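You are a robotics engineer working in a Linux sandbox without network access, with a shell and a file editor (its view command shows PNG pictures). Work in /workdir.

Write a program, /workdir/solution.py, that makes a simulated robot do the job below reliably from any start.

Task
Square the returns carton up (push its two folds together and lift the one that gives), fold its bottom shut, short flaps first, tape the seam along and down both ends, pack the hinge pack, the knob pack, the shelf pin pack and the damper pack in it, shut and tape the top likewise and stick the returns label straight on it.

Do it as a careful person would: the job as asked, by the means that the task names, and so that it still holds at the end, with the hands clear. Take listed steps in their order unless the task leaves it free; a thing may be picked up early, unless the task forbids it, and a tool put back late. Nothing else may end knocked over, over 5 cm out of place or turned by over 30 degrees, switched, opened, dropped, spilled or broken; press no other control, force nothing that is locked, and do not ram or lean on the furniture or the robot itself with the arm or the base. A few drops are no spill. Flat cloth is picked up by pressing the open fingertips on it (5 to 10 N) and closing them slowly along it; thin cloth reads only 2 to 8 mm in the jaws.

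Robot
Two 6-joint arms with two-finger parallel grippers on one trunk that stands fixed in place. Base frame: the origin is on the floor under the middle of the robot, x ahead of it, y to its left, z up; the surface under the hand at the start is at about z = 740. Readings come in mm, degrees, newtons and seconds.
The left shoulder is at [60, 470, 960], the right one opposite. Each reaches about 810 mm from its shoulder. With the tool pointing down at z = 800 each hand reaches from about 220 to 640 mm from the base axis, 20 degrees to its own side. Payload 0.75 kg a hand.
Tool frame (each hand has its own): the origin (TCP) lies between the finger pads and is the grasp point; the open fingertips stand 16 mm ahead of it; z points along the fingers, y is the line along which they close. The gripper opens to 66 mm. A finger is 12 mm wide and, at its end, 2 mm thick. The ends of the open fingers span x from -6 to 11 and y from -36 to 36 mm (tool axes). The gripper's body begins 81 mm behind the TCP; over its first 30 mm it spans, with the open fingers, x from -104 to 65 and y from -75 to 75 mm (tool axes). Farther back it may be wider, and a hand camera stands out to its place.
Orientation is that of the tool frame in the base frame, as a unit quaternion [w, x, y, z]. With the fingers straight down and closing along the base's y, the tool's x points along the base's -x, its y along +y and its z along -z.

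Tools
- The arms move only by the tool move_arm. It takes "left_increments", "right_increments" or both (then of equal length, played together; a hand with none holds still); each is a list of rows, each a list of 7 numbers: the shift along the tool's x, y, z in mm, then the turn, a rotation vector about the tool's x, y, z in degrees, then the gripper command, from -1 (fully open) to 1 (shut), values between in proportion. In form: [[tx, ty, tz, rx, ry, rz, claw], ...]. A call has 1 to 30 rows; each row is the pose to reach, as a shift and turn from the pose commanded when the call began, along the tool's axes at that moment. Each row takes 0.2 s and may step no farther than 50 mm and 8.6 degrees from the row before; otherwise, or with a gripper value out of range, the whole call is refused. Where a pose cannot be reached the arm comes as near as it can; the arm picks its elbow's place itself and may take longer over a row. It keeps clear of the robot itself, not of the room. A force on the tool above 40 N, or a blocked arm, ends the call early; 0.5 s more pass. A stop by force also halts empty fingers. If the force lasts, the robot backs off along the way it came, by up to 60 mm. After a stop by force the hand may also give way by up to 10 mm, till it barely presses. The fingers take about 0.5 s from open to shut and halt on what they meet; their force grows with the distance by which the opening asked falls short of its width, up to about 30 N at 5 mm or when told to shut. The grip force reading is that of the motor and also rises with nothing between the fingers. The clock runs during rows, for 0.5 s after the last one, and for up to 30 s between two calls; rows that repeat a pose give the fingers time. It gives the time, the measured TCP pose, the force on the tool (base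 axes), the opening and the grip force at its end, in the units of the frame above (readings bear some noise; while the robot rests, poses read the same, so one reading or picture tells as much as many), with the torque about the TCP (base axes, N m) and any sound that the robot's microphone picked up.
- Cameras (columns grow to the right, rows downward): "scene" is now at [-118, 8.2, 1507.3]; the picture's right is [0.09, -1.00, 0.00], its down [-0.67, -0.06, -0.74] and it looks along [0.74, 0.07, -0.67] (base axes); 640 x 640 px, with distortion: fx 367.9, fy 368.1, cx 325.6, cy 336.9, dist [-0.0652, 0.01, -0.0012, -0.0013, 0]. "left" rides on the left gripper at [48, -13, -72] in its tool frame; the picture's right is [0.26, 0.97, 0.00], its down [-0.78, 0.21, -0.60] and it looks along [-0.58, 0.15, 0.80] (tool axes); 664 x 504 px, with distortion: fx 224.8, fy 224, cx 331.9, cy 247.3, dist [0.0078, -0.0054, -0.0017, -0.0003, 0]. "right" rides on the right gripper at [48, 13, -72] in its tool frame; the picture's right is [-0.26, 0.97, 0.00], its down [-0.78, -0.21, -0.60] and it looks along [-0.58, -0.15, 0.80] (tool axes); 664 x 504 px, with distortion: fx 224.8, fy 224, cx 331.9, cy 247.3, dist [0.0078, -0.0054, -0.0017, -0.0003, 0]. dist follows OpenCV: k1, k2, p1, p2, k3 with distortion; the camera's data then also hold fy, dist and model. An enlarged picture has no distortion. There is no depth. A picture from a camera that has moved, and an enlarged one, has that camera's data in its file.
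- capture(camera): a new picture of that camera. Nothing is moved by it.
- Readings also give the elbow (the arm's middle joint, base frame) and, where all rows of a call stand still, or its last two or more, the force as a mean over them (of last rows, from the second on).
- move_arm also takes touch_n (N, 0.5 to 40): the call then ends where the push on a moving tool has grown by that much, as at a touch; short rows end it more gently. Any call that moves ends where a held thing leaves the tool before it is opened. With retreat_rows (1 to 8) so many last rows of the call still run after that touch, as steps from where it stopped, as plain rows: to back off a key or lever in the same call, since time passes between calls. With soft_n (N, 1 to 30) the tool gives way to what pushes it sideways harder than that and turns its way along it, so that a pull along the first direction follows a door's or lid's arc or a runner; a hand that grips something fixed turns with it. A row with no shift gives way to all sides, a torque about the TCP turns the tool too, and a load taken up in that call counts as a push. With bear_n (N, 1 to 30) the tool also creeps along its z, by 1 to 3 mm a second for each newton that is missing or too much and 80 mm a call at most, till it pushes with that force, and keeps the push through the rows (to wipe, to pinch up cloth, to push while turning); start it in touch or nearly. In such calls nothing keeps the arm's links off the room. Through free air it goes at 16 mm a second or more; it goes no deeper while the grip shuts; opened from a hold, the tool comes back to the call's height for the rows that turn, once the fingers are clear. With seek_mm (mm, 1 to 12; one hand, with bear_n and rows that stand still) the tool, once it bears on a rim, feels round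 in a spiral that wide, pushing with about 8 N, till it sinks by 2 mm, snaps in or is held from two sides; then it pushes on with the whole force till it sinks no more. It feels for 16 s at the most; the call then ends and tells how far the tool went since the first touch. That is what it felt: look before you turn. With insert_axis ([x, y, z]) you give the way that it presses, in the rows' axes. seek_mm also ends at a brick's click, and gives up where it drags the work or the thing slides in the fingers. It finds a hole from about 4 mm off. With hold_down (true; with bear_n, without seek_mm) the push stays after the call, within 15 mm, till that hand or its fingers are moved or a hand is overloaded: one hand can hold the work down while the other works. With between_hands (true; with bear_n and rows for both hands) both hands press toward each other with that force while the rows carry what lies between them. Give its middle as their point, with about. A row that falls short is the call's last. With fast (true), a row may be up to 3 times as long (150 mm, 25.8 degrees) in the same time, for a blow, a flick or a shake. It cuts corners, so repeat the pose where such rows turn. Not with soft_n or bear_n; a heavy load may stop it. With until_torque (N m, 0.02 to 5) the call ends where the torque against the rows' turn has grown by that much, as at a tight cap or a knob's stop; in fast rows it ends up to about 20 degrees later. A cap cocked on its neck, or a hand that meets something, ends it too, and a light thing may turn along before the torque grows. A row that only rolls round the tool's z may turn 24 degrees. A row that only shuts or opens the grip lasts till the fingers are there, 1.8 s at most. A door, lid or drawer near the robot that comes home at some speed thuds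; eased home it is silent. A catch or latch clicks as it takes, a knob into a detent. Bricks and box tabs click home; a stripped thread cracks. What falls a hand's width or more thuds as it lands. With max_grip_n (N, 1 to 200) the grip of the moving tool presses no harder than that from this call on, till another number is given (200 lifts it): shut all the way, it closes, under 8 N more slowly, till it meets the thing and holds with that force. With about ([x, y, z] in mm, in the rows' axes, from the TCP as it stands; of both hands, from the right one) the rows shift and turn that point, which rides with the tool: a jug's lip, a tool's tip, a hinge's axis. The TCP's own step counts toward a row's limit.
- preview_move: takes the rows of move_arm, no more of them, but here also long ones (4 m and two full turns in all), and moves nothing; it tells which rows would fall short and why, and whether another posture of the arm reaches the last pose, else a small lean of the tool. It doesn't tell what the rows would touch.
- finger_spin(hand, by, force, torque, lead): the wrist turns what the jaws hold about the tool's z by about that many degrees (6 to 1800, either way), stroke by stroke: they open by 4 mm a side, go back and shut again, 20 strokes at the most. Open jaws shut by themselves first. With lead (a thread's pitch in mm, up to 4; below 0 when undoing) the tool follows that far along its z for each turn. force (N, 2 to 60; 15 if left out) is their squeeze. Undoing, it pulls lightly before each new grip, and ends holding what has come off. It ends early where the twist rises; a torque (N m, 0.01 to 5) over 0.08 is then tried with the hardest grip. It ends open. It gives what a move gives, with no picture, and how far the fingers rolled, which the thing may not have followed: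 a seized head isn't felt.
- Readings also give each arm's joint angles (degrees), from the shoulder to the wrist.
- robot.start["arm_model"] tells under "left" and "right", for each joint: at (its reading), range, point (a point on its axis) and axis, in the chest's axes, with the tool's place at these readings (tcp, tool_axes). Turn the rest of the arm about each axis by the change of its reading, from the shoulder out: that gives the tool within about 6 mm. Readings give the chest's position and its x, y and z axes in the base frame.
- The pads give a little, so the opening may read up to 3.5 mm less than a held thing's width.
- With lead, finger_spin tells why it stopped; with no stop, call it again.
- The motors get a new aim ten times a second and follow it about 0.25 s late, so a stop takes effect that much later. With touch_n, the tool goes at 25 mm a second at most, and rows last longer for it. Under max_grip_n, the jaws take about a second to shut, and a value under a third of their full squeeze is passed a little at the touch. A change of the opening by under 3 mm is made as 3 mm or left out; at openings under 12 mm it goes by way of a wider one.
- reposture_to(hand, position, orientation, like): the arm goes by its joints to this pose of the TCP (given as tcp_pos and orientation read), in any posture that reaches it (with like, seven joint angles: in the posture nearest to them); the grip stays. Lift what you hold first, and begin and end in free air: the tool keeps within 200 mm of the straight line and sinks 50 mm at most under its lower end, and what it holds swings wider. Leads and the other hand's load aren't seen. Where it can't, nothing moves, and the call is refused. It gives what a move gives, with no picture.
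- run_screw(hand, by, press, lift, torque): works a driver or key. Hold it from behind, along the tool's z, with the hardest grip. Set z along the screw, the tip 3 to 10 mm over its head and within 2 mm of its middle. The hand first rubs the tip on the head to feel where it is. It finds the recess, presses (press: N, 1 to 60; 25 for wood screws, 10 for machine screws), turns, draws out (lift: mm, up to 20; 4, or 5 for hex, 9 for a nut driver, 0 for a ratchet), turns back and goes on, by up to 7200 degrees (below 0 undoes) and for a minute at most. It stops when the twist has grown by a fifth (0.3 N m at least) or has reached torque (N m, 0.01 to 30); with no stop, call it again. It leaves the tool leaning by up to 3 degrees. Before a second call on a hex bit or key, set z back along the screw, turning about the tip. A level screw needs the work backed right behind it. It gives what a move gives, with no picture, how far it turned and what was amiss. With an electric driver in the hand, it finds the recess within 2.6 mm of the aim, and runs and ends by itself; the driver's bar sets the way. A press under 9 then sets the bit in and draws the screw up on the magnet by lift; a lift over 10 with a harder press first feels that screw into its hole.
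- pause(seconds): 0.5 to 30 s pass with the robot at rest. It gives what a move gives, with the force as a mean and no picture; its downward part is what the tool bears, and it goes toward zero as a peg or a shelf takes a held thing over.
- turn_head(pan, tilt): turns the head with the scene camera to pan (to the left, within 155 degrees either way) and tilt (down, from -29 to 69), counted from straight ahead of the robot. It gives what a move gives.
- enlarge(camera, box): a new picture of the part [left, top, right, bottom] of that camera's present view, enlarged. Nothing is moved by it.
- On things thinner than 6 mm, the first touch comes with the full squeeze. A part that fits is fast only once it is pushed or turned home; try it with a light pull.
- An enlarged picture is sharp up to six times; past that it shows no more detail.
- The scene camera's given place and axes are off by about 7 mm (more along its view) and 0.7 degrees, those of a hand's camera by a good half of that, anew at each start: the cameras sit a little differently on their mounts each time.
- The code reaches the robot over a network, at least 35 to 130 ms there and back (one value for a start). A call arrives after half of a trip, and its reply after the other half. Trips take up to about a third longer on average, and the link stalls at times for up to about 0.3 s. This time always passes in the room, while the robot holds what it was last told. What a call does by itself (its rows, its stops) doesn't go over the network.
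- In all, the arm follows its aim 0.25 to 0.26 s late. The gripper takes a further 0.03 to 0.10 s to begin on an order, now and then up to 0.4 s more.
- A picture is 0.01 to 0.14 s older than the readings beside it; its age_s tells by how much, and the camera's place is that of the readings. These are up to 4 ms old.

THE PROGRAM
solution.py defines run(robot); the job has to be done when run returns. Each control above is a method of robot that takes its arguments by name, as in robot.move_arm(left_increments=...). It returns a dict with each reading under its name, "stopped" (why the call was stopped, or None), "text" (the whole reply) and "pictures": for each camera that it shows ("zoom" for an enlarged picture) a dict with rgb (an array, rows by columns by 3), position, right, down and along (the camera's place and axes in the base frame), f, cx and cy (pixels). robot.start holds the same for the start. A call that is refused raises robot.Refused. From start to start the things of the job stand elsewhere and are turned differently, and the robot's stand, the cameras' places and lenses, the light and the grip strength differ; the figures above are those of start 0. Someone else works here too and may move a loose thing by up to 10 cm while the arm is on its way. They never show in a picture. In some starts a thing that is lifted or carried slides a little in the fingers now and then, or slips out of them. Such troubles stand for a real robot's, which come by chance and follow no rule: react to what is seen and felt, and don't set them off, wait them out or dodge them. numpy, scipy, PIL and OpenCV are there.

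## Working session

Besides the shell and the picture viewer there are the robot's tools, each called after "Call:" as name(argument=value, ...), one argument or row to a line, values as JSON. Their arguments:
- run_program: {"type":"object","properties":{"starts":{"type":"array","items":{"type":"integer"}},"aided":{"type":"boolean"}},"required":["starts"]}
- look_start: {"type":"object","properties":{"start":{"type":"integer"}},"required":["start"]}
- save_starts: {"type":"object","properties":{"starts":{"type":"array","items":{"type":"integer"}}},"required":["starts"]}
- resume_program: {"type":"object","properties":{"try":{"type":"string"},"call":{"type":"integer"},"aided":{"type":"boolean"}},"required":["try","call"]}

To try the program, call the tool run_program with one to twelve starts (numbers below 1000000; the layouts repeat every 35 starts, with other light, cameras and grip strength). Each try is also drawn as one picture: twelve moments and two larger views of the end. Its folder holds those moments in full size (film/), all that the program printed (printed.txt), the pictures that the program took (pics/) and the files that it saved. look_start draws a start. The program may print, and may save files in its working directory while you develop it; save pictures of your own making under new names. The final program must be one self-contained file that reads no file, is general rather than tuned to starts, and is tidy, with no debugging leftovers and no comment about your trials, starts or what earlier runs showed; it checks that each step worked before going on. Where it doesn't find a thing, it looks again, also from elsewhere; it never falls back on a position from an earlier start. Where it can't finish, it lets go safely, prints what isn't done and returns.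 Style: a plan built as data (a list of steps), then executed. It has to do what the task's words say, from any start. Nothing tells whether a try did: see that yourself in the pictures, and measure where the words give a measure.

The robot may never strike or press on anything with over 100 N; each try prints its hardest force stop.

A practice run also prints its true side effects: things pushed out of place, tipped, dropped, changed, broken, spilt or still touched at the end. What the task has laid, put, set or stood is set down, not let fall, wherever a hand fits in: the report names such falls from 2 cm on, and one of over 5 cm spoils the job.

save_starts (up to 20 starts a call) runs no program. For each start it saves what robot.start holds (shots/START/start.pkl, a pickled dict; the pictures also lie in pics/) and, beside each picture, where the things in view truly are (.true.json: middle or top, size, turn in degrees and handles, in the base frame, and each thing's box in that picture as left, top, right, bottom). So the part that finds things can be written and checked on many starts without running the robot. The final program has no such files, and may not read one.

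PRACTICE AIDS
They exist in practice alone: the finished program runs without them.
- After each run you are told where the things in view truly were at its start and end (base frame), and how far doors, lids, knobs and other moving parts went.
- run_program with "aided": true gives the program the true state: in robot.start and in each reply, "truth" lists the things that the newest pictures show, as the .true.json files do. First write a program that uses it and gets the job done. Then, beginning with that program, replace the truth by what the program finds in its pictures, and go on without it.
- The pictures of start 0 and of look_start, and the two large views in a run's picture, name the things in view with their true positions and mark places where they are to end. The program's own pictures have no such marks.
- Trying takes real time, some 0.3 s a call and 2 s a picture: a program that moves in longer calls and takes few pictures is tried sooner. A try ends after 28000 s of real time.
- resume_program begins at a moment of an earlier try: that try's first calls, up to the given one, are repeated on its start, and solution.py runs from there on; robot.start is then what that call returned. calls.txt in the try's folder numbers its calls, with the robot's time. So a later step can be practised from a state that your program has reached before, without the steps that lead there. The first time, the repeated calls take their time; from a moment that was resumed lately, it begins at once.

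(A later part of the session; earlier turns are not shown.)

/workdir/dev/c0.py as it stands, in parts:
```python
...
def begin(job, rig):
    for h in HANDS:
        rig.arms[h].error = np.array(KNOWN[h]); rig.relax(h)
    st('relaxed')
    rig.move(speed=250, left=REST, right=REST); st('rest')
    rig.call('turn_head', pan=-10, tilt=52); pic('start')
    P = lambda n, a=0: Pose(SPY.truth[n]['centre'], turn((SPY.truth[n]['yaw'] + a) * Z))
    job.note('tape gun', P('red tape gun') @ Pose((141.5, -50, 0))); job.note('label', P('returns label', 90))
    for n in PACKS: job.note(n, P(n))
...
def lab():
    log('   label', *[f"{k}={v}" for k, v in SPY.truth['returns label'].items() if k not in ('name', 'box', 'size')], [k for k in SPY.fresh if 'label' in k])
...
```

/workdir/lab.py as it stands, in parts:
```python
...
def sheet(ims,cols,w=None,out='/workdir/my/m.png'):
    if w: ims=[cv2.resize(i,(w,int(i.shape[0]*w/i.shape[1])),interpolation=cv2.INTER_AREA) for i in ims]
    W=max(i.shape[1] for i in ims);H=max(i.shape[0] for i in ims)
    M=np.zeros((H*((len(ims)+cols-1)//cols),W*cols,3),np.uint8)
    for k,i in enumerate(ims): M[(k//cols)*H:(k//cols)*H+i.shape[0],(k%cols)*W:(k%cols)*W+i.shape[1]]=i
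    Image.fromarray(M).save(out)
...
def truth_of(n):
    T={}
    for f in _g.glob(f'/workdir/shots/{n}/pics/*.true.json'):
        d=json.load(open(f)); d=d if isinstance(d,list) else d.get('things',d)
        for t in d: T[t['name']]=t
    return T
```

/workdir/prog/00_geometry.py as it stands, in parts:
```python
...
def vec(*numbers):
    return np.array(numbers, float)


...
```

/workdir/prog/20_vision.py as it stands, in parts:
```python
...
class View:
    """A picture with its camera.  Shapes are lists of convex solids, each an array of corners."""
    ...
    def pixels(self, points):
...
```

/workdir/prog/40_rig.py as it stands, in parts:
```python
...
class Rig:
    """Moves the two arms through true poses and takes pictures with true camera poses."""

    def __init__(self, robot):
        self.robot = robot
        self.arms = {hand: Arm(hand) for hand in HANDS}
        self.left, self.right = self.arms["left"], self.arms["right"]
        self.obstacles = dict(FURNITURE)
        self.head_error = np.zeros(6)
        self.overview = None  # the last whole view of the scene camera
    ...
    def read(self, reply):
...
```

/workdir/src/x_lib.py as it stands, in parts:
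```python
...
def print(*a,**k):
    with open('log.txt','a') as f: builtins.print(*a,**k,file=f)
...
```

View /workdir/my/m.png

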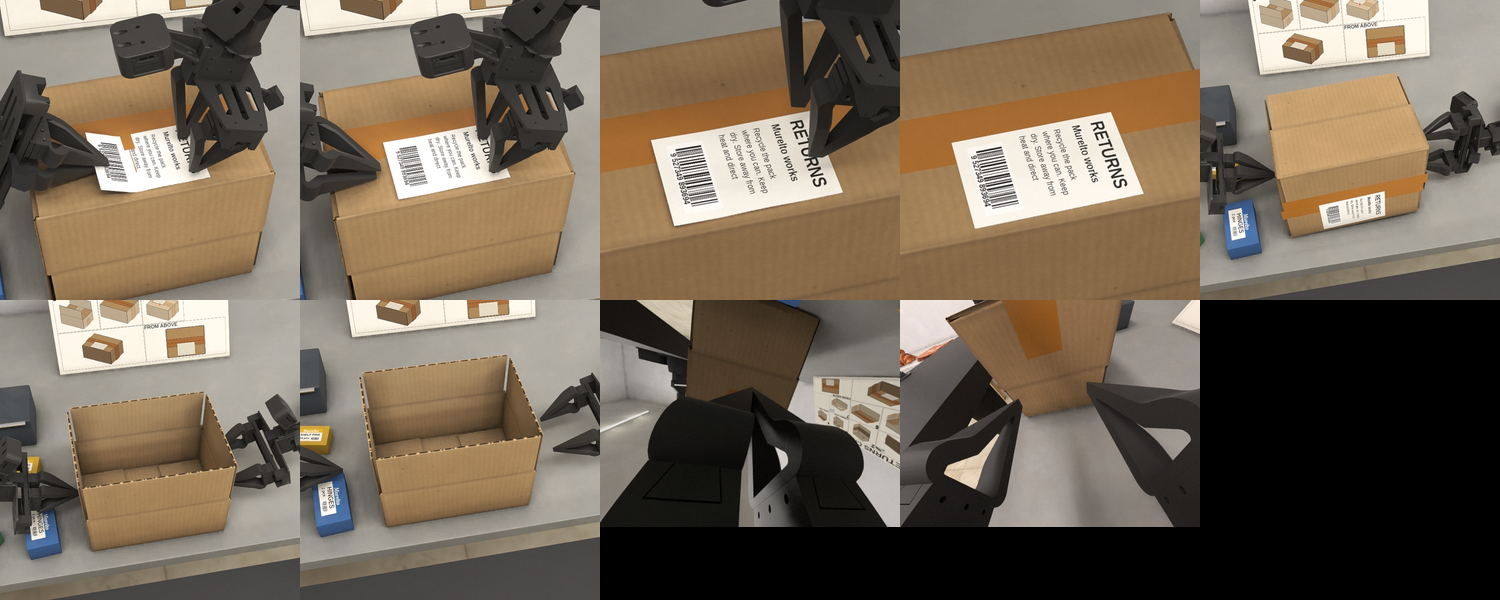

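```bash
cd /workdir && python3 - <<'E'
exec(open('/workdir/lab.py').read())
ims=[]
for n in (0,2,5,10,15,19,23,33):
    s=pickle.load(open(f'shots/{n}/start.pkl','rb')); v=View(s['pictures']['scene']); im=v.rgb.copy()
    for x in (200,300,400,500,600):
        for y in (100,200,300,400,500): cv2.circle(im,tuple(v.pixels(vec(x,y,740)).astype(int)),2,(255,0,255),-1)
    cv2.putText(im,str(n),(5,220),0,.6,(255,0,0),2); ims.append(im[200:540])
sheet(ims,3,500)
print({(k,t['centre'][2]) for n in range(35) for k,t in truth_of(n).items() if 'pack' in k or 'label' in k})
print([(n,T['label feeder']['centre'][:2]) if 'label feeder' in T else (n,'L',T['returns label']['centre'][:2],T['returns label']['yaw']) if 'returns label' in T else n for n in (1,5,11,16,17,22,24) for T in [truth_of(n)]])
E
cat dev/f3.py dev/f4.py | cut -c1-220; for r in 024 025 026 027 028 029 030 031 032 033; do echo $r $(grep -h "^    T" runs/${r}_start0/log.txt | sed 's/ *T //; s/|.*//' | tr '\n' '/' | cut -c1-260); done
```

```text
{('label feeder', 777.0), ('hinge pack', 759.0), ('shelf pin pack', 755.0), ('knob pack', 758.0), ('damper pack', 756.0), ('returns label', 815.0)}
[(1, 'L', [619.0, 118.0], -98.0), (5, 'L', [665.0, -126.0], -84.0), (11, 'L', [598.0, 37.0], -89.0), (16, 'L', [582.0, 136.0], -124.0), (17, 'L', [539.0, 64.0], -94.0), (22, 'L', [636.0, 156.0], -126.0), (24, 'L', [622.0, 116.0], -116.0)]
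def experiment(job, rig):
    pic('s'); C = standing(); e = C.R[:, 0]; rig.grip(left=66, right=66)
    def hand(s, y, z, lean, gap=0): return C @ placing(TIP, (s * (123.6 + gap + 4.5 * abs(cos(lean))), y, z), axes(-s * X * sin(lean) - Z * cos(lean), x=s * X * cos(lean) - Z * sin(lean)))
    def say(*a):
        T = SPY.truth
        log(*a, 'corner', round(180 - T['returns carton back wall']['now'], 1), 'yaw', T['returns carton']['yaw'], 'slip', *[(T[f'returns carton {h} wall']['centre'] - rig.arms[h].pose @ TIP).round() for h in HANDS], T['
    def go(F, y, z, lean, gap=0, speed=None):
        rig.move(speed=speed or (40 if F else 100), dwell=1, left=Press(hand(-1, -y, z, lean, gap), F * e), right=Press(hand(1, y, z, lean, gap), -F * e))
    for lean, speed in ((60, 8), (45, 8), (30, 8), (60, 20), (60, 40), (75, 40), (90, 40), (90, 80)):
        go(0, 0, 20, lean, 12); say('   free')
        go(4, 0, 20, lean, speed=speed); say(lean, speed)
        if SPY.truth['returns carton back wall']['now'] > 105: pic('b0', C.p + 50 * Z, 450); break
def experiment(job, rig):
    begin(job, rig); rig.grip(right=40)
    s = 1
    for yaw, pitch, roll in ((90, 20, 0), (110, 30, 0), (110, 38, 0), (0, -10, 0), (0, -20, 0), (0, -30, 0), (0, -38, 0), (0, 0, 10), (50, 0, 20), (50, 0, 30), (70, 0, 45)):
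        for sign in (1, -1):
            R = turn(yaw * Z) @ axes(-Z, x=vec(-1, -1, 0)) @ turn(pitch * Y) @ turn(sign * roll * X)
            if R[0, 2] + R[1, 2] > -.01: break
        corners = np.vstack([(FINGER[:4] - Y * 13) * (1, k, 1) for k in (1, -1)]); low = corners[np.argmin((corners @ R.T)[:, 2])] * (1, bool(roll), 1)
        c = np.array(SPY.truth['returns carton']['centre']); P = placing(low, (c[0], c[1] - 85, 752), R)
        rig.travel('right', P + 25 * Z); rig.move(speed=40, right=Press(P, -6 * Z, low)); p0 = rig.right.pose @ low
        rig.move(speed=40, dwell=1, right=Press(P - s * 30 * X, -6 * Z, low))
        log('>', pitch, roll, 'low', low, 'hand', rig.right.pose @ low - p0, 'carton', np.array(SPY.truth['returns carton']['centre']) - c, rig.readings['right_ft_force']); s = -s
        rig.move(right=rig.right.pose + 35 * Z)
024 baw=100 lw=80 rw=80 /lb=2 rb=2 baw=100 lw=80 rw=80 /lb=5 rb=5 baw=98 lw=82 rw=82 /lb=6 rb=7 baw=95 lw=85 rw=85 /lb=7 rb=9 baw=91 lw=89 rw=89 /fb=-1 lb=5 rb=5 baw=115 lw=65 rw=65 /bab=-1 fb=-1 lb=4 rb=4 baw=126 lw=54 rw=54 /bab=-1 fb=-1 lb=4 rb=4 baw=130 lw=50
025
026
027
028
029 baw=178 lw=2 /
030 baw=178 lw=2 /
031 bat=1 ft=-1 baw=90 lw=90 rw=90 /
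032
033 baw=88 lw=92 rw=92 /baw=98 lw=82 rw=82 /lb=3 baw=101 lw=79 rw=79 /fb=1 lb=21 baw=90 lw=90 rw=90 /fb=1 lb=23 baw=90 lw=90 rw=90 /fb=1 lb=25 baw=90 lw=90 rw=90 /fb=-4 lb=41 rb=15 baw=97 lw=83 rw=83 /bab=-1 fb=-6 lb=53 rb=29 baw=97 lw=83 rw=83 /bab=-4 fb=-7 lb=66
```

View /workdir/my/m.png

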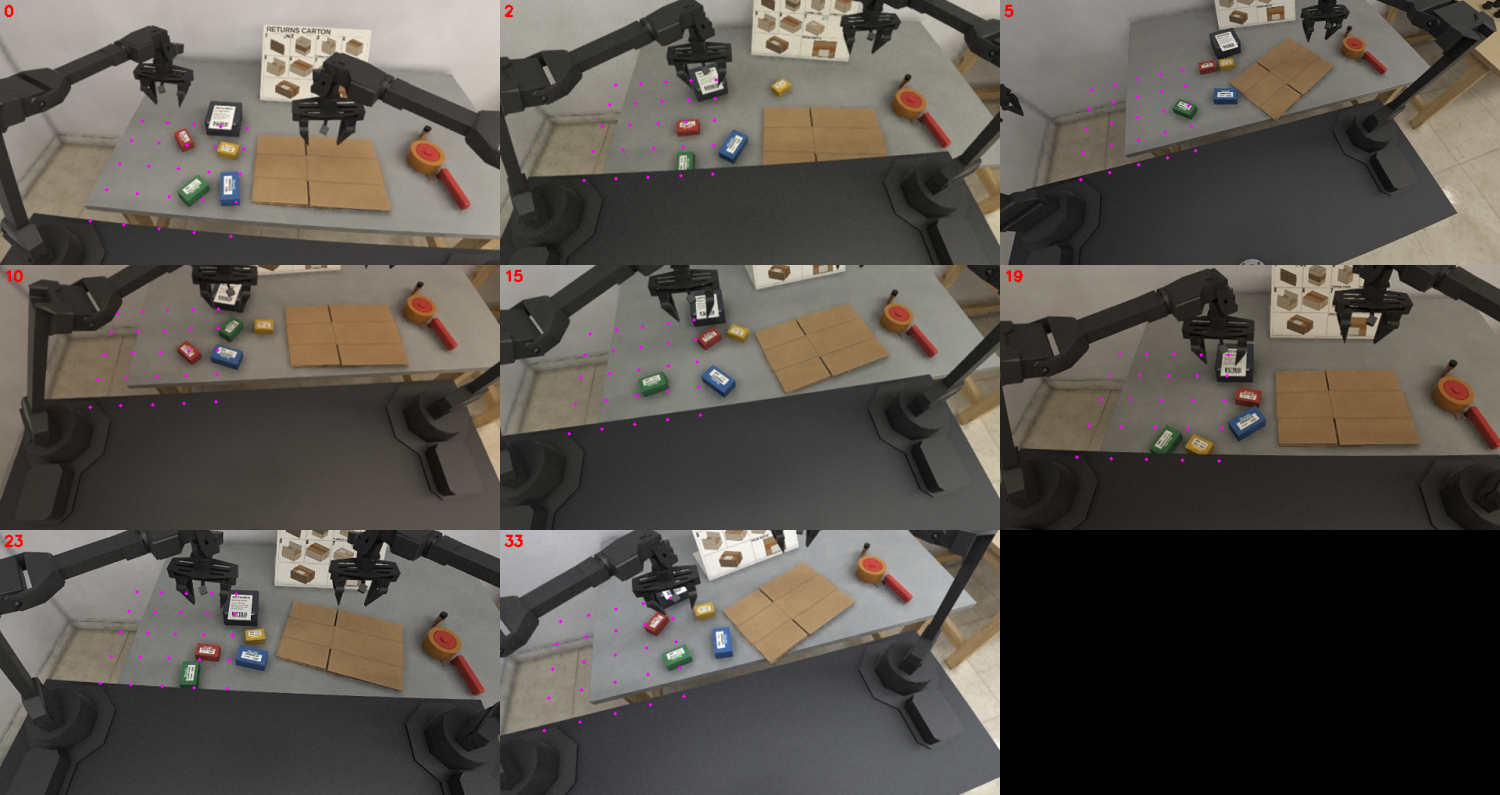

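```bash
cd /workdir && ls && ls prog dev my | head -120 && wc -l prog/* dev/c0.py dev/harness.py && cat prog/00_geometry.py prog/10_arm.py
```

```text
a1.py
a2.py
a3.py
a4.py
a5.py
a6.py
a7.py
a8.py
build.py
dev
dry.py
lab.py
last.sh
mk.py
mont.py
my
pick_views.py
pics
prog
runs
shots
solution.py
src
start0
tools.py
dev:
c0.py
f1.py
f2.py
f3.py
f4.py
f5.py
f6.py
f7.py
g1.py
g2.py
g3.py
harness.py
k1.py
k2.py
l1.py
l2.py
s1.py
s2.py
s3.py
t0.py
t1.py
t2.py
t3.py
t4.py
t5.py
t6.py
t7.py

my:
data.pkl
grip.py
m.png
pnp.pkl
starts.png
t.png

prog:
00_geometry.py
10_arm.py
20_vision.py
30_things.py
40_rig.py
50_job.py
  136 prog/00_geometry.py
  157 prog/10_arm.py
  185 prog/20_vision.py
   67 prog/30_things.py
  219 prog/40_rig.py
   12 prog/50_job.py
  128 dev/c0.py
   95 dev/harness.py
  999 total
"""Erects, tapes, packs, closes and labels a returns carton with two soft arms.

Lengths are in mm, angles in degrees and forces in N; places are in the base
frame unless a name says otherwise.  The job is the list of steps in PLAN, at
the end of the file.
"""
import cv2
import numpy as np
from scipy.optimize import least_squares
from scipy.spatial.transform import Rotation


class Trouble(Exception):
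    """A step did not have the effect that it should have."""


class Unreachable(Trouble):
    """An arm cannot take a pose, or finds no clear way to it."""


# ------------------------------------------------------------------ geometry

X, Y, Z = np.eye(3)
TABLE = 740.0
CUBE = np.array([(x, y, z) for x in (-.5, .5) for y in (-.5, .5) for z in (-.5, .5)])


def vec(*numbers):
    return np.array(numbers, float)


def norm(v):
    return np.linalg.norm(v, axis=-1)


def unit(v):
    return np.asarray(v, float) / norm(v)


def sin(degrees):
    return np.sin(np.radians(degrees))


def cos(degrees):
    return np.cos(np.radians(degrees))


def angle_of(x, y):
    return np.degrees(np.arctan2(y, x))


def wrap(degrees, period=360):
    return (degrees + period / 2) % period - period / 2


def turn(rotation_vector):
    """Rotation matrix of a rotation vector."""
    return cv2.Rodrigues(np.radians(np.asarray(rotation_vector, float)))[0]


def turn_of(matrix):
    """Rotation vector of a rotation matrix."""
    return np.degrees(Rotation.from_matrix(matrix).as_rotvec())


def axes(z, x=None, y=None):
    """Rotation matrix with this z axis, and its x or y axis as near as can be to the one given."""
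    z = unit(z)
    x = unit(np.cross(np.cross(z, x) if y is None else y, z))
    return np.column_stack([x, np.cross(z, x), z])


class Pose:
    """A place p and a rotation R.  pose @ other chains poses, pose @ points maps points."""

    def __init__(self, p=(0, 0, 0), R=np.eye(3)):
        self.p, self.R = np.array(p, float), np.array(R, float)

    def __matmul__(self, other):
        if isinstance(other, Pose):
            return Pose(self @ other.p, self.R @ other.R)
        return self.p + np.asarray(other, float) @ self.R.T

    def __add__(self, shift):
        return Pose(self.p + shift, self.R)

    def __sub__(self, shift):
        return Pose(self.p - shift, self.R)

    @property
    def inverse(self):
        return Pose(-self.p @ self.R, self.R.T)

    @property
    def yaw(self):
        return angle_of(*self.R[:2, 0])

    def nudged(self, change):
        """Shifted by change[:3] and turned by change[3:], in its own axes."""
        return self @ Pose(change[:3], turn(change[3:]))

    def slid(self, change):
        """Shifted by change[:2] over the table and turned by change[2] about the vertical."""
        return Pose(self.p + (change[0], change[1], 0), turn(change[2] * Z) @ self.R)

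    def swung(self, rotation_vector, about):
        """Turned about an axis through the point `about`."""
        R = turn(rotation_vector)
        return Pose(about + R @ (self.p - about), R @ self.R)

    def toward(self, other, share):
        return Pose(self.p + share * (other.p - self.p), self.R @ turn(share * turn_of(self.R.T @ other.R)))


def placing(point, at, R):
    """The pose with rotation R that brings its own `point` to the place `at`."""
    return Pose(np.asarray(at, float) - R @ np.asarray(point, float), R)


def block(centre, size):
    """Corners of a box."""
    return np.asarray(centre, float) + CUBE * size


def drum(centre, radius, height, sides=24):
    """Corners of a prism that stands for an upright cylinder."""
    around = np.arange(sides) * 360 / sides
    rim = radius * np.column_stack([cos(around), sin(around), 0 * around])
    return np.asarray(centre, float) + np.vstack([rim - Z * height / 2, rim + Z * height / 2])


def box_distance(box, points):
    """Signed distance of points from a box, given as (pose of its middle, size)."""
    pose, size = box
    beyond = np.abs((points - pose.p) @ pose.R) - np.asarray(size) / 2
    return norm(np.maximum(beyond, 0)) + np.minimum(beyond.max(-1), 0)
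# ---------------------------------------------------------------------- arms

HANDS = ("left", "right")
OPEN = 66.0
TIP = vec(3, 0, 15.5)  # the end of the shut fingers, in the tool frame
LINKS = [vec(0, 0, 0), vec(59.55, 0, 300), vec(0, 0, 200), vec(0, 0, 100), vec(0, 0, 104.7), vec(0, 0, 95.1)]
LIMITS = np.array([(-175, 175), (-104, 70), (16, 178), (-175, 175), (-105, 126), (-175, 175)], float)
LINK_WEIGHTS = [(1, vec(21, 0, 226), 7.7), (2, vec(0, 0, 106), 3.1), (3, vec(0, 0, 51), 4.0),
                (4, vec(0, 0, 47), 1.1), (5, vec(-12, 0, -15), 5.9)]
STIFFNESS = vec(1.08, 4.7, 4.0, 1.35, 1.5, 0.5)  # N m for each degree that a joint is off its aim
REST = vec(0, -15, 95, 0, 90, 0)  # a posture that leaves the table free


def joint_turns(axis, degrees):
    """Rotation matrices about the y or z axis for an array of angles."""
    i, j = (0, 1) if axis == 2 else (2, 0)
    R = np.zeros(np.shape(degrees) + (3, 3))
    R[..., axis, axis] = 1
    R[..., i, i] = R[..., j, j] = cos(degrees)
    R[..., j, i] = sin(degrees)
    R[..., i, j] = -R[..., j, i]
    return R


class Arm:
    """One arm: its kinematics, what its readings are off by, and what it was last told.

    Joint angles are always as the motors read them; poses are where the tool truly is.
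    """

    def __init__(self, name):
        self.name = name
        self.side = 1 if name == "right" else -1
        self.shoulder = vec(60, -470 * self.side, 960)
        self.error = np.zeros(12)  # joint zeros, then shift and turn of the shoulder
        self.camera = None  # pose of the hand's camera in the tool frame
        self.joints = REST  # as last read
        self.goal = REST  # where they should be
        self.aim = REST  # what the motors were told, to get them there
        self.drift = np.zeros(6)  # the way that each joint last went, from -1 to 1
        self.effort = np.zeros(6)  # joint torques with which the tool is pressing
        self.opening = OPEN
        self.load = None  # (weight, its place in the tool frame)
        self.carried = np.zeros((0, 4))  # balls around what the hand holds, in the tool frame

    def chain(self, q):
        """Joint places (the last is the TCP), joint axes and link rotations for postures q."""
        places, joint_axes, links = [self.shoulder + 0 * q[..., :3]], [], []
        R = np.eye(3)
        for k, axis in enumerate((2, 1, 1, 2, 1, 2)):
            sign = self.side if axis == 2 else 1
            R = R @ joint_turns(axis, sign * q[..., k])
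            joint_axes.append(sign * R[..., axis])
            links.append(R)
            places.append(places[-1] + R @ LINKS[k])
        return np.array(places), np.array(joint_axes), links

    def nominal(self, q):
        places, _, links = self.chain(q)
        return Pose(places[-1], links[-1])

    def footing(self, error):
        return placing(self.shoulder, self.shoulder + error[6:9], turn(error[9:]))

    def pose_at(self, q, error=None):
        error = self.error if error is None else error
        return self.footing(error) @ self.nominal(q + error[:6])

    @property
    def pose(self):
        return self.pose_at(self.joints)

    @property
    def target(self):
        return self.pose_at(self.goal)

    def nominal_postures(self, pose):
        """The two wrist postures that give a pose; none if it is too far off."""
        wrist = pose.p - pose.R[:, 2] * (LINKS[4][2] + LINKS[5][2]) - self.shoulder
        upper, fore, span = norm(LINKS[1]), LINKS[2][2] + LINKS[3][2], norm(wrist)
        if not 20 < span < upper + fore:
            return []
        crook = angle_of(LINKS[1][2], LINKS[1][0])
        waist = angle_of(*wrist[:2])
        lift = np.degrees(np.arccos((upper ** 2 + span ** 2 - fore ** 2) / (2 * upper * span)))
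        shoulder = angle_of(wrist[2], norm(wrist[:2])) - lift - crook
        elbow = 180 + crook - np.degrees(np.arccos((upper ** 2 + fore ** 2 - span ** 2) / (2 * upper * fore)))
        M = (turn(waist * Z) @ turn((shoulder + elbow) * Y)).T @ pose.R
        roll, spin = angle_of(M[0, 2], M[1, 2]), angle_of(-M[2, 0], M[2, 1])
        bend = angle_of(M[2, 2], norm(M[:2, 2]))
        return [vec(self.side * waist, shoulder, elbow, self.side * wrap(roll + flip), sign * bend,
                    self.side * wrap(spin + flip)) for flip, sign in ((0, 1), (180, -1))]

    def postures(self, pose, margin=3):
        """The postures within the joints' ranges that bring the tool to a pose."""
        found = [q - self.error[:6] for q in self.nominal_postures(self.footing(self.error).inverse @ pose)]
        return [q for q in found if np.all((q > LIMITS[:, 0] + margin) & (q < LIMITS[:, 1] - margin))]

    def posture(self, pose, near):
        found = self.postures(pose)
        if not found:
            raise Unreachable(f"the {self.name} hand cannot reach {pose.p.round()}")
        return min(found, key=lambda q: np.abs(q - near).sum())

    def track(self, q, poses):
        """Postures, close together, that take the tool from posture q straight through the poses."""
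        way = [q]
        for pose in poses:
            start = self.pose_at(way[-1])
            count = int(max(norm(pose.p - start.p) / 12, norm(turn_of(start.R.T @ pose.R)) / 4)) + 1
            for k in range(count):
                way.append(self.posture(start.toward(pose, (k + 1) / count), way[-1]))
                if np.abs(way[-1] - way[-2]).max() > 35:
                    raise Unreachable(f"the {self.name} wrist would have to flip on the way")
        return np.array(way)

    def torques(self, q, force, at):
        """Joint torques of a force on the tool point `at`."""
        places, joint_axes, links = self.chain(q)
        return np.cross(joint_axes, places[-1] + links[-1] @ at - places[:-1]) @ force / 1000

    def lag(self, q, drift):
        """How far weight and friction keep the joints off their aim."""
        places, joint_axes, links = self.chain(q)
        own = np.zeros(6)
        for k, point, weight in LINK_WEIGHTS:
            lever = np.cross(joint_axes, places[k] + links[k] @ point - places[:-1])
            own[:k + 1] -= weight * lever[:k + 1, 2] / 1000
        extra = self.torques(q, -self.load[0] * Z, self.load[1]) if self.load else np.zeros(6)
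        sag = vec(0, .26, 0, 0, 0, 0) + vec(0, .12, .12, .75, .2, .5) * own + extra / STIFFNESS
        friction = vec(.12, .29, .1, .13, .12, .18) + vec(0, .08, .08, .15, .1, 0) * np.abs(own + extra)
        return sag - drift * friction

    def hand_balls(self, opening):
        """Balls (x, y, z, radius) that cover the hand and what it holds, in the tool frame."""
        fingers = [(x, side * (opening / 2 + y), z, r) for side in (-1, 1)
                   for x, y, z, r in ((3, 1, 11, 4.5), (2, 4, -2, 8), (0, 8, -19, 13), (0, 13, -40, 17), (0, 13, -65, 18))]
        rail = [(x, y, -98, 18) for x in (-16, 16) for y in (-52, -26, 0, 26, 52)]
        rest = [(51, 13 * self.side, -76, 14), (-79, 0, -106, 29), (-45, 0, -115, 18),
                (0, 0, -135, 30), (0, 0, -168, 32), (0, 0, -200, 40)]
        return np.vstack([fingers + rail + rest, self.carried])

    def balls(self, q, opening=None):
        """Centres (for each posture in q) and radii of balls that cover the hand and the forearm."""
        places, _, links = self.chain(np.atleast_2d(q) + self.error[:6])
        hand = self.hand_balls(self.opening if opening is None else opening)
        along = np.linspace(0, .88, 8)[:, None]
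        centres = np.concatenate([places[-1][:, None] + hand[:, :3] @ links[-1].transpose(0, 2, 1),
                                  places[2][:, None] * (1 - along) + places[4][:, None] * along], axis=1)
        return self.footing(self.error) @ centres, np.r_[hand[:, 3], np.full(len(along), 36)]


class Press:
    """A waypoint at which the tool's point `at` is also to press with a force."""

    def __init__(self, pose, force, at=TIP):
        self.pose, self.force, self.at = pose, np.asarray(force, float), at
```

```bash
cd /workdir && cat prog/20_vision.py prog/30_things.py
```

```text
# -------------------------------------------------------------------- vision

COLOURS = {  # hue from, hue to, saturation from, saturation to; after white balance
    "card": (24, 38, .23, .6), "tape": (22, 35, .57, 1), "brown": (20, 38, .23, 1), "warm": (-12, 36, .36, 1),
    "yellow": (37, 50, .4, 1), "red": (-12, 14, .36, 1), "green": (115, 150, .22, 1), "blue": (205, 226, .32, 1),
}


class View:
    """A picture with its camera.  Shapes are lists of convex solids, each an array of corners."""

    def __init__(self, picture, balance=None):
        frame = np.column_stack([picture["right"], picture["down"], picture["along"]])
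        self.told = self.pose = Pose(picture["position"], Rotation.from_matrix(frame).as_matrix())
        self.lens = np.array([[picture["f"], 0, picture["cx"]],
                              [0, picture.get("fy", picture["f"]), picture["cy"]], [0, 0, 1]])
        self.distortion = np.array(picture.get("dist", np.zeros(5)), float)
        self.rgb = picture["rgb"]
        self.balance = self.grey() if balance is None else balance
        even = cv2.GaussianBlur((self.rgb / self.balance / 255).astype(np.float32), (0, 0), .7)
        self.hue, self.saturation, self.value = cv2.split(cv2.cvtColor(even, cv2.COLOR_RGB2HSV))
        self.masks = {}

    def grey(self):
        """The camera's colour cast, from the many grey pixels."""
        pixels = self.rgb.reshape(-1, 3)[::7].astype(float)
        level = pixels.mean(1)
        plain = (level > 60) & (pixels.max(1) < 250) & (np.ptp(pixels, axis=1) < .3 * level)
        return np.median(pixels[plain] / level[plain, None], axis=0) if plain.sum() > 100 else np.ones(3)

    def mask(self, colour):
        """From 0 to 1 for each pixel: how far it has this colour."""
        if colour not in self.masks:
            if colour == "dark":
                found = (self.value < .27) & (self.saturation < .3) | (self.value < .1)
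            else:
                first, last, pale, deep = COLOURS[colour]
                found = (((self.hue - first) % 360 < last - first) & (self.value > .1)
                         & (self.saturation > pale) & (self.saturation <= deep))
            self.masks[colour] = cv2.GaussianBlur(found.astype(np.float32), (0, 0), .8)
        return self.masks[colour]

    def pixels(self, points):
        seen = (np.asarray(points, float) - self.pose.p) @ self.pose.R
        depth = np.maximum(seen[..., 2], 5)
        x, y = seen[..., 0] / depth, seen[..., 1] / depth
        k1, k2, p1, p2, _ = self.distortion
        r2 = np.minimum(x * x + y * y, 3.5)
        gain = 1 + k1 * r2 + k2 * r2 ** 2
        bent = np.stack([x * gain + 2 * p1 * x * y + p2 * (r2 + 2 * x * x),
                         y * gain + p1 * (r2 + 2 * y * y) + 2 * p2 * x * y], -1)
        return bent * self.lens.diagonal()[:2] + self.lens[:2, 2]

    def on_level(self, pixels, z):
        """Where the rays through these pixels meet the level z."""
        flat = cv2.undistortPoints(np.asarray(pixels, float).reshape(-1, 1, 2), self.lens, self.distortion)[:, 0]
        rays = np.column_stack([flat, np.ones(len(flat))]) @ self.pose.R.T
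        return self.pose.p + rays * (z - self.pose.p[2]) / np.minimum(rays[:, 2:], -1e-3)

    @staticmethod
    def sample(image, pixels, outside=0.0):
        grid = np.clip(pixels, -1e4, 1e4).astype(np.float32).reshape(-1, pixels.shape[-2], 2)
        values = cv2.remap(image, grid[..., 0], grid[..., 1], cv2.INTER_LINEAR, borderValue=outside)
        return values.reshape(pixels.shape[:-1])

    def silhouette(self, shape):
        image = np.zeros(self.value.shape, np.uint8)
        for solid in shape:
            corners = np.round(np.clip(self.pixels(solid), -5000, 5000) * 8).astype(np.int32)
            cv2.fillConvexPoly(image, cv2.convexHull(corners), 1, shift=3)
        return image > 0

    def outline(self, shape, step):
        """Points on a shape's outline: (the two corners they lie between, share, pixel, outward normal)."""
        corners = np.vstack(shape)
        at, depth = self.pixels(corners), (corners - self.pose.p) @ self.pose.R[:, 2]
        hulls, rows, first = [], [], 0
        for owner, solid in enumerate(shape):
            hull = first + cv2.convexHull(at[first:first + len(solid)].astype(np.float32), returnPoints=False).ravel()
            hulls.append(hull)
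            first += len(solid)
            for a, b in zip(hull, np.roll(hull, -1)):
                count = min(int(norm(at[a] - at[b]) / step + .5), 60) if depth[hull].min() > 15 else 0
                rows += [(a, b, owner, (k + .5) / count) for k in range(count)]
        rows = np.array(rows).reshape(-1, 4)
        ends, owners, share = rows[:, :2].astype(int), rows[:, 2], rows[:, 3:]
        pixel = self.pixels(corners[ends[:, 0]] * (1 - share) + corners[ends[:, 1]] * share)
        edge = at[ends[:, 1]] - at[ends[:, 0]]
        normal = edge[:, ::-1] * (1, -1) / norm(edge)[:, None]
        free = np.all((pixel > 3) & (pixel < np.array(self.value.shape[::-1]) - 4), axis=1)
        slot = 7 * self.lens[0, 0] / depth[ends].mean(1)[:, None]
        for owner, hull in enumerate(hulls):
            side = np.roll(at[hull], -1, 0) - at[hull]
            for beyond in (.5, slot):
                ray = (pixel + normal * beyond)[:, None] - at[hull]
                free &= (owners == owner) | np.any(ray[..., 0] * side[:, 1] >= ray[..., 1] * side[:, 0], axis=1)
        return ends[free], share[free], pixel[free], normal[free]

    def match(self, shape, colour, reach, step=6):
        """A shape's outline points, moved to the nearest edge of the colour; hidden ones are left out."""
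        ends, share, pixel, normal = self.outline(shape, step)
        if not len(pixel):
            return ends, share, pixel, normal
        offsets = np.arange(-reach - 3, reach + 4.)
        line = pixel[:, None] + normal[:, None] * offsets[:, None]
        inside = self.sample(self.mask(colour), line)
        hidden = self.sample(self.mask("dark"), line + 4 * normal[:, None], 1.0)
        edge = (inside[:, 1:-6] > .5) & (inside[:, 3:-4] >= .5) & (inside[:, 4:-3] < .5) & (inside[:, 7:] < .5)
        row, column = np.arange(len(pixel)), np.argmin(np.where(edge, np.abs(offsets[3:-4] + .5), 1e9), axis=1)
        good = edge[row, column] & (hidden[row, column + 3] < .3)
        before, after = inside[row, column + 3], inside[row, column + 4]
        offset = offsets[column + 3] + (before - .5) / np.maximum(before - after, 1e-3)
        return ends[good], share[good], (pixel + normal * offset[:, None])[good], normal[good]

    def misfit(self, shape, match):
        """Distances in pixels between a shape's outline and the edges matched to it."""
        ends, share, pixel, normal = match
        corners = np.vstack(shape)
        return ((self.pixels(corners[ends[:, 0]] * (1 - share) + corners[ends[:, 1]] * share) - pixel) * normal).sum(1)

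    def blobs(self, colour, least=60):
        """Patches of a colour with their holes filled, the largest first."""
        found = cv2.morphologyEx((self.mask(colour) > .5).astype(np.uint8), cv2.MORPH_CLOSE, np.ones((3, 3)))
        outlines = cv2.findContours(found, cv2.RETR_EXTERNAL, cv2.CHAIN_APPROX_SIMPLE)[0]
        return [cv2.drawContours(np.zeros_like(found), [outline], 0, 1, -1) > 0
                for outline in sorted(outlines, key=cv2.contourArea, reverse=True)[:12]
                if cv2.contourArea(outline) > least]


def fit_outlines(sights, spread, reaches=(16, 10, 6, 3), start=None):
    """Finds the numbers x for which the shapes lie on the edges that the pictures show.

    sights(x) lists (view, shape, colour) and may also move the views' cameras;
    spread tells how far from 0 each number is expected to be.
    Gives x, the number of edge points that fit, and how uncertain each number is.
    """
    spread = np.asarray(spread, float)
    x = np.zeros(len(spread)) if start is None else start
    for reach in reaches:
        matches = [view.match(shape, colour, reach) for view, shape, colour in sights(x)]
        scale = reach / 3

        def errors(trial):
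            gaps = [view.misfit(shape, match) for (view, shape, _), match in zip(sights(trial), matches)]
            gaps = np.concatenate(gaps) / scale
            return np.r_[np.sign(gaps) * np.sqrt(np.log1p(gaps ** 2)), trial / spread]

        result = least_squares(errors, x, x_scale=spread, max_nfev=6, method="trf")
        x = result.x
    doubt = np.sqrt(np.linalg.inv(result.jac.T @ result.jac).diagonal())
    return x, int(np.sum(np.abs(result.fun[:-len(x)]) < 1)), doubt


def moved(pose, shape):
    return [pose @ solid for solid in shape]


def find_on_table(view, shape, colour, rest, yaws, seed=None, anchor=(0, 0, 0)):
    """The pose of a thing that lies as `rest` does, but anywhere on the table; None if it isn't seen.

    Each patch of the colour `seed` is tried as the place of the thing's point `anchor`.
    """
    dark, best = view.mask("dark") > .5, (.6, None)
    patches = view.blobs(colour)
    for blob in view.blobs(seed) if seed else patches:
        place = view.on_level(np.argwhere(blob).mean(0)[::-1], (rest @ anchor)[2])[0]
        if not (100 < place[0] < 800 and -900 < place[1] < 700):
            continue
        guesses = [placing(anchor, place, turn(yaw * Z) @ rest.R) for yaw in yaws]
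        shadows = [view.silhouette(moved(guess, shape)) for guess in guesses]
        if not .15 < blob.sum() / max(shadows[0].sum(), 1) < 2.5:
            continue

        def overlap(shadow):
            seen = np.any([blob] + [p for p in patches if (p & shadow).sum() > .5 * p.sum()], axis=0)
            return (shadow & seen).sum() / ((shadow | seen).sum() - .7 * (shadow & dark & ~seen).sum())

        guess = guesses[np.argmax([overlap(shadow) for shadow in shadows])]
        wide = int(np.clip(np.sqrt(blob.sum()) / 5, 6, 40))
        change = fit_outlines(lambda x: [(view, moved(guess.slid(x), shape), colour)], (40, 40, 30),
                              (wide, wide, wide // 2, 4, 3))[0]
        score = overlap(view.silhouette(moved(guess.slid(change), shape)))
        if score > best[0]:
            best = score, guess.slid(change)
    return best[1]
# -------------------------------------------------------------------- things

# The carton's frame: origin in its middle, x along the long walls, z toward the end that is worked on.
LENGTH, WIDTH, HEIGHT, CARD, FLAP = 240.0, 170.0, 101.0, 3.6, 86.5
FLAT = 2.0  # the angle between the walls of the flat carton
LYING = axes(-X, x=-Y)  # on a long wall, with its bottom toward the robot

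PACKS = {  # colour, size
    "hinge pack": ("blue", vec(95, 55, 38)),
    "knob pack": ("green", vec(80, 50, 36)),
    "shelf pin pack": ("yellow", vec(65, 45, 30)),
    "damper pack": ("red", vec(75, 45, 32)),
}

# The gun's frame: origin in the roller's middle, x from the handle to the nose, z along the roller.
ROLLER, ROLL = 12.0, 54.3  # radii
ROLL_AT, HANDLE_AT, HANDLE = vec(-105, 58.3, 0), vec(-230, 31.5, 0), vec(129.4, 20.4, 30.6)
GUN_SHAPE = [np.vstack([block(HANDLE_AT, HANDLE - 5 * (1 - e)) for e in np.eye(3)]), drum(ROLL_AT, ROLL, 48)]
GUN_LEVEL = TABLE + 29

LABEL = vec(114, 76, .4)  # its x runs from the free end into the feeder
LABEL_LEVEL = TABLE + 75

FINGER = np.array([(-1.4, 0, 15.2), (8, 0, 15.2), (-1.4, 2, 15.2), (8, 2, 15.2),
                   (-14.3, 3.2, -22), (12, 3.2, -22), (-10, 17.6, -22), (15.8, 17.6, -22)]) + Y * OPEN / 2

FURNITURE = {
    "table": [(Pose((600, 0, TABLE - 100)), (1200, 2400, 200))],
    "stand": [(Pose((-130, 0, 770)), (610, 1400, 100))] + [(Pose((40, y, 880)), (190, 170, 200)) for y in (470, -470)],
}


def carton_shape(corner=90.0, upper=(0, 0, 0, 0), lower=(0, 0, 0, 0)):
    """Walls and flaps.  The walls go round from the one at -y; a flap's angle is 90 when it is shut."""
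    slant = vec(cos(corner), sin(corner), 0)
    folds = [(a * LENGTH * X + b * WIDTH * slant) / 2 for a, b in ((-1, -1), (1, -1), (1, 1), (-1, 1))]
    shape = []
    for k, (start, end) in enumerate(zip(folds, folds[1:] + folds[:1])):
        wall = Pose((start + end) / 2, axes(Z, x=end - start)) @ Pose(-Y * CARD / 2)
        length, height = norm(end - start), HEIGHT - 2 * CARD * (k % 2)
        shape.append(wall @ block((0, 0, 0), (length, CARD, height)))
        for up, fold in ((1, upper[k]), (-1, lower[k])):
            hinge = wall @ Pose(up * Z * height / 2, turn(-up * fold * X))
            shape.append(hinge @ block(up * Z * FLAP / 2, (length - 6, CARD, FLAP)))
    return shape


def lying_level(corner):
    """Height of the middle of a carton that lies on a long wall."""
    return TABLE + CARD + WIDTH / 2 * sin(corner)


LOOKS = {  # how find_on_table knows each thing
    "carton": dict(shape=carton_shape(FLAT), colour="card", rest=Pose(Z * lying_level(FLAT), LYING),
                   yaws=range(-80, 81, 10)),
    "tape gun": dict(shape=GUN_SHAPE, colour="warm", rest=Pose(Z * GUN_LEVEL), yaws=range(0, 360, 8),
                     seed="tape", anchor=ROLL_AT),
    **{name: dict(shape=[block((0, 0, 0), size)], colour=colour, rest=Pose(Z * (TABLE + size[2] / 2)),
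                  yaws=range(0, 180, 15)) for name, (colour, size) in PACKS.items()},
}

BULKS = {  # boxes (middle, size) that cover each thing, in its own frame
    "tape gun": [(ROLL_AT, (104, 52, 54)), (ROLL_AT, (52, 104, 54)), (ROLL_AT, (82, 82, 54)),
                 (HANDLE_AT, HANDLE), ((-25, 12, 0), (80, 52, 54))],
    "label": [((26, 0, -37.5), (122, 124, 76)), ((0, 0, -3), (116, 84, 8))],
    **{name: [((0, 0, 0), size)] for name, (_, size) in PACKS.items()},
}
```

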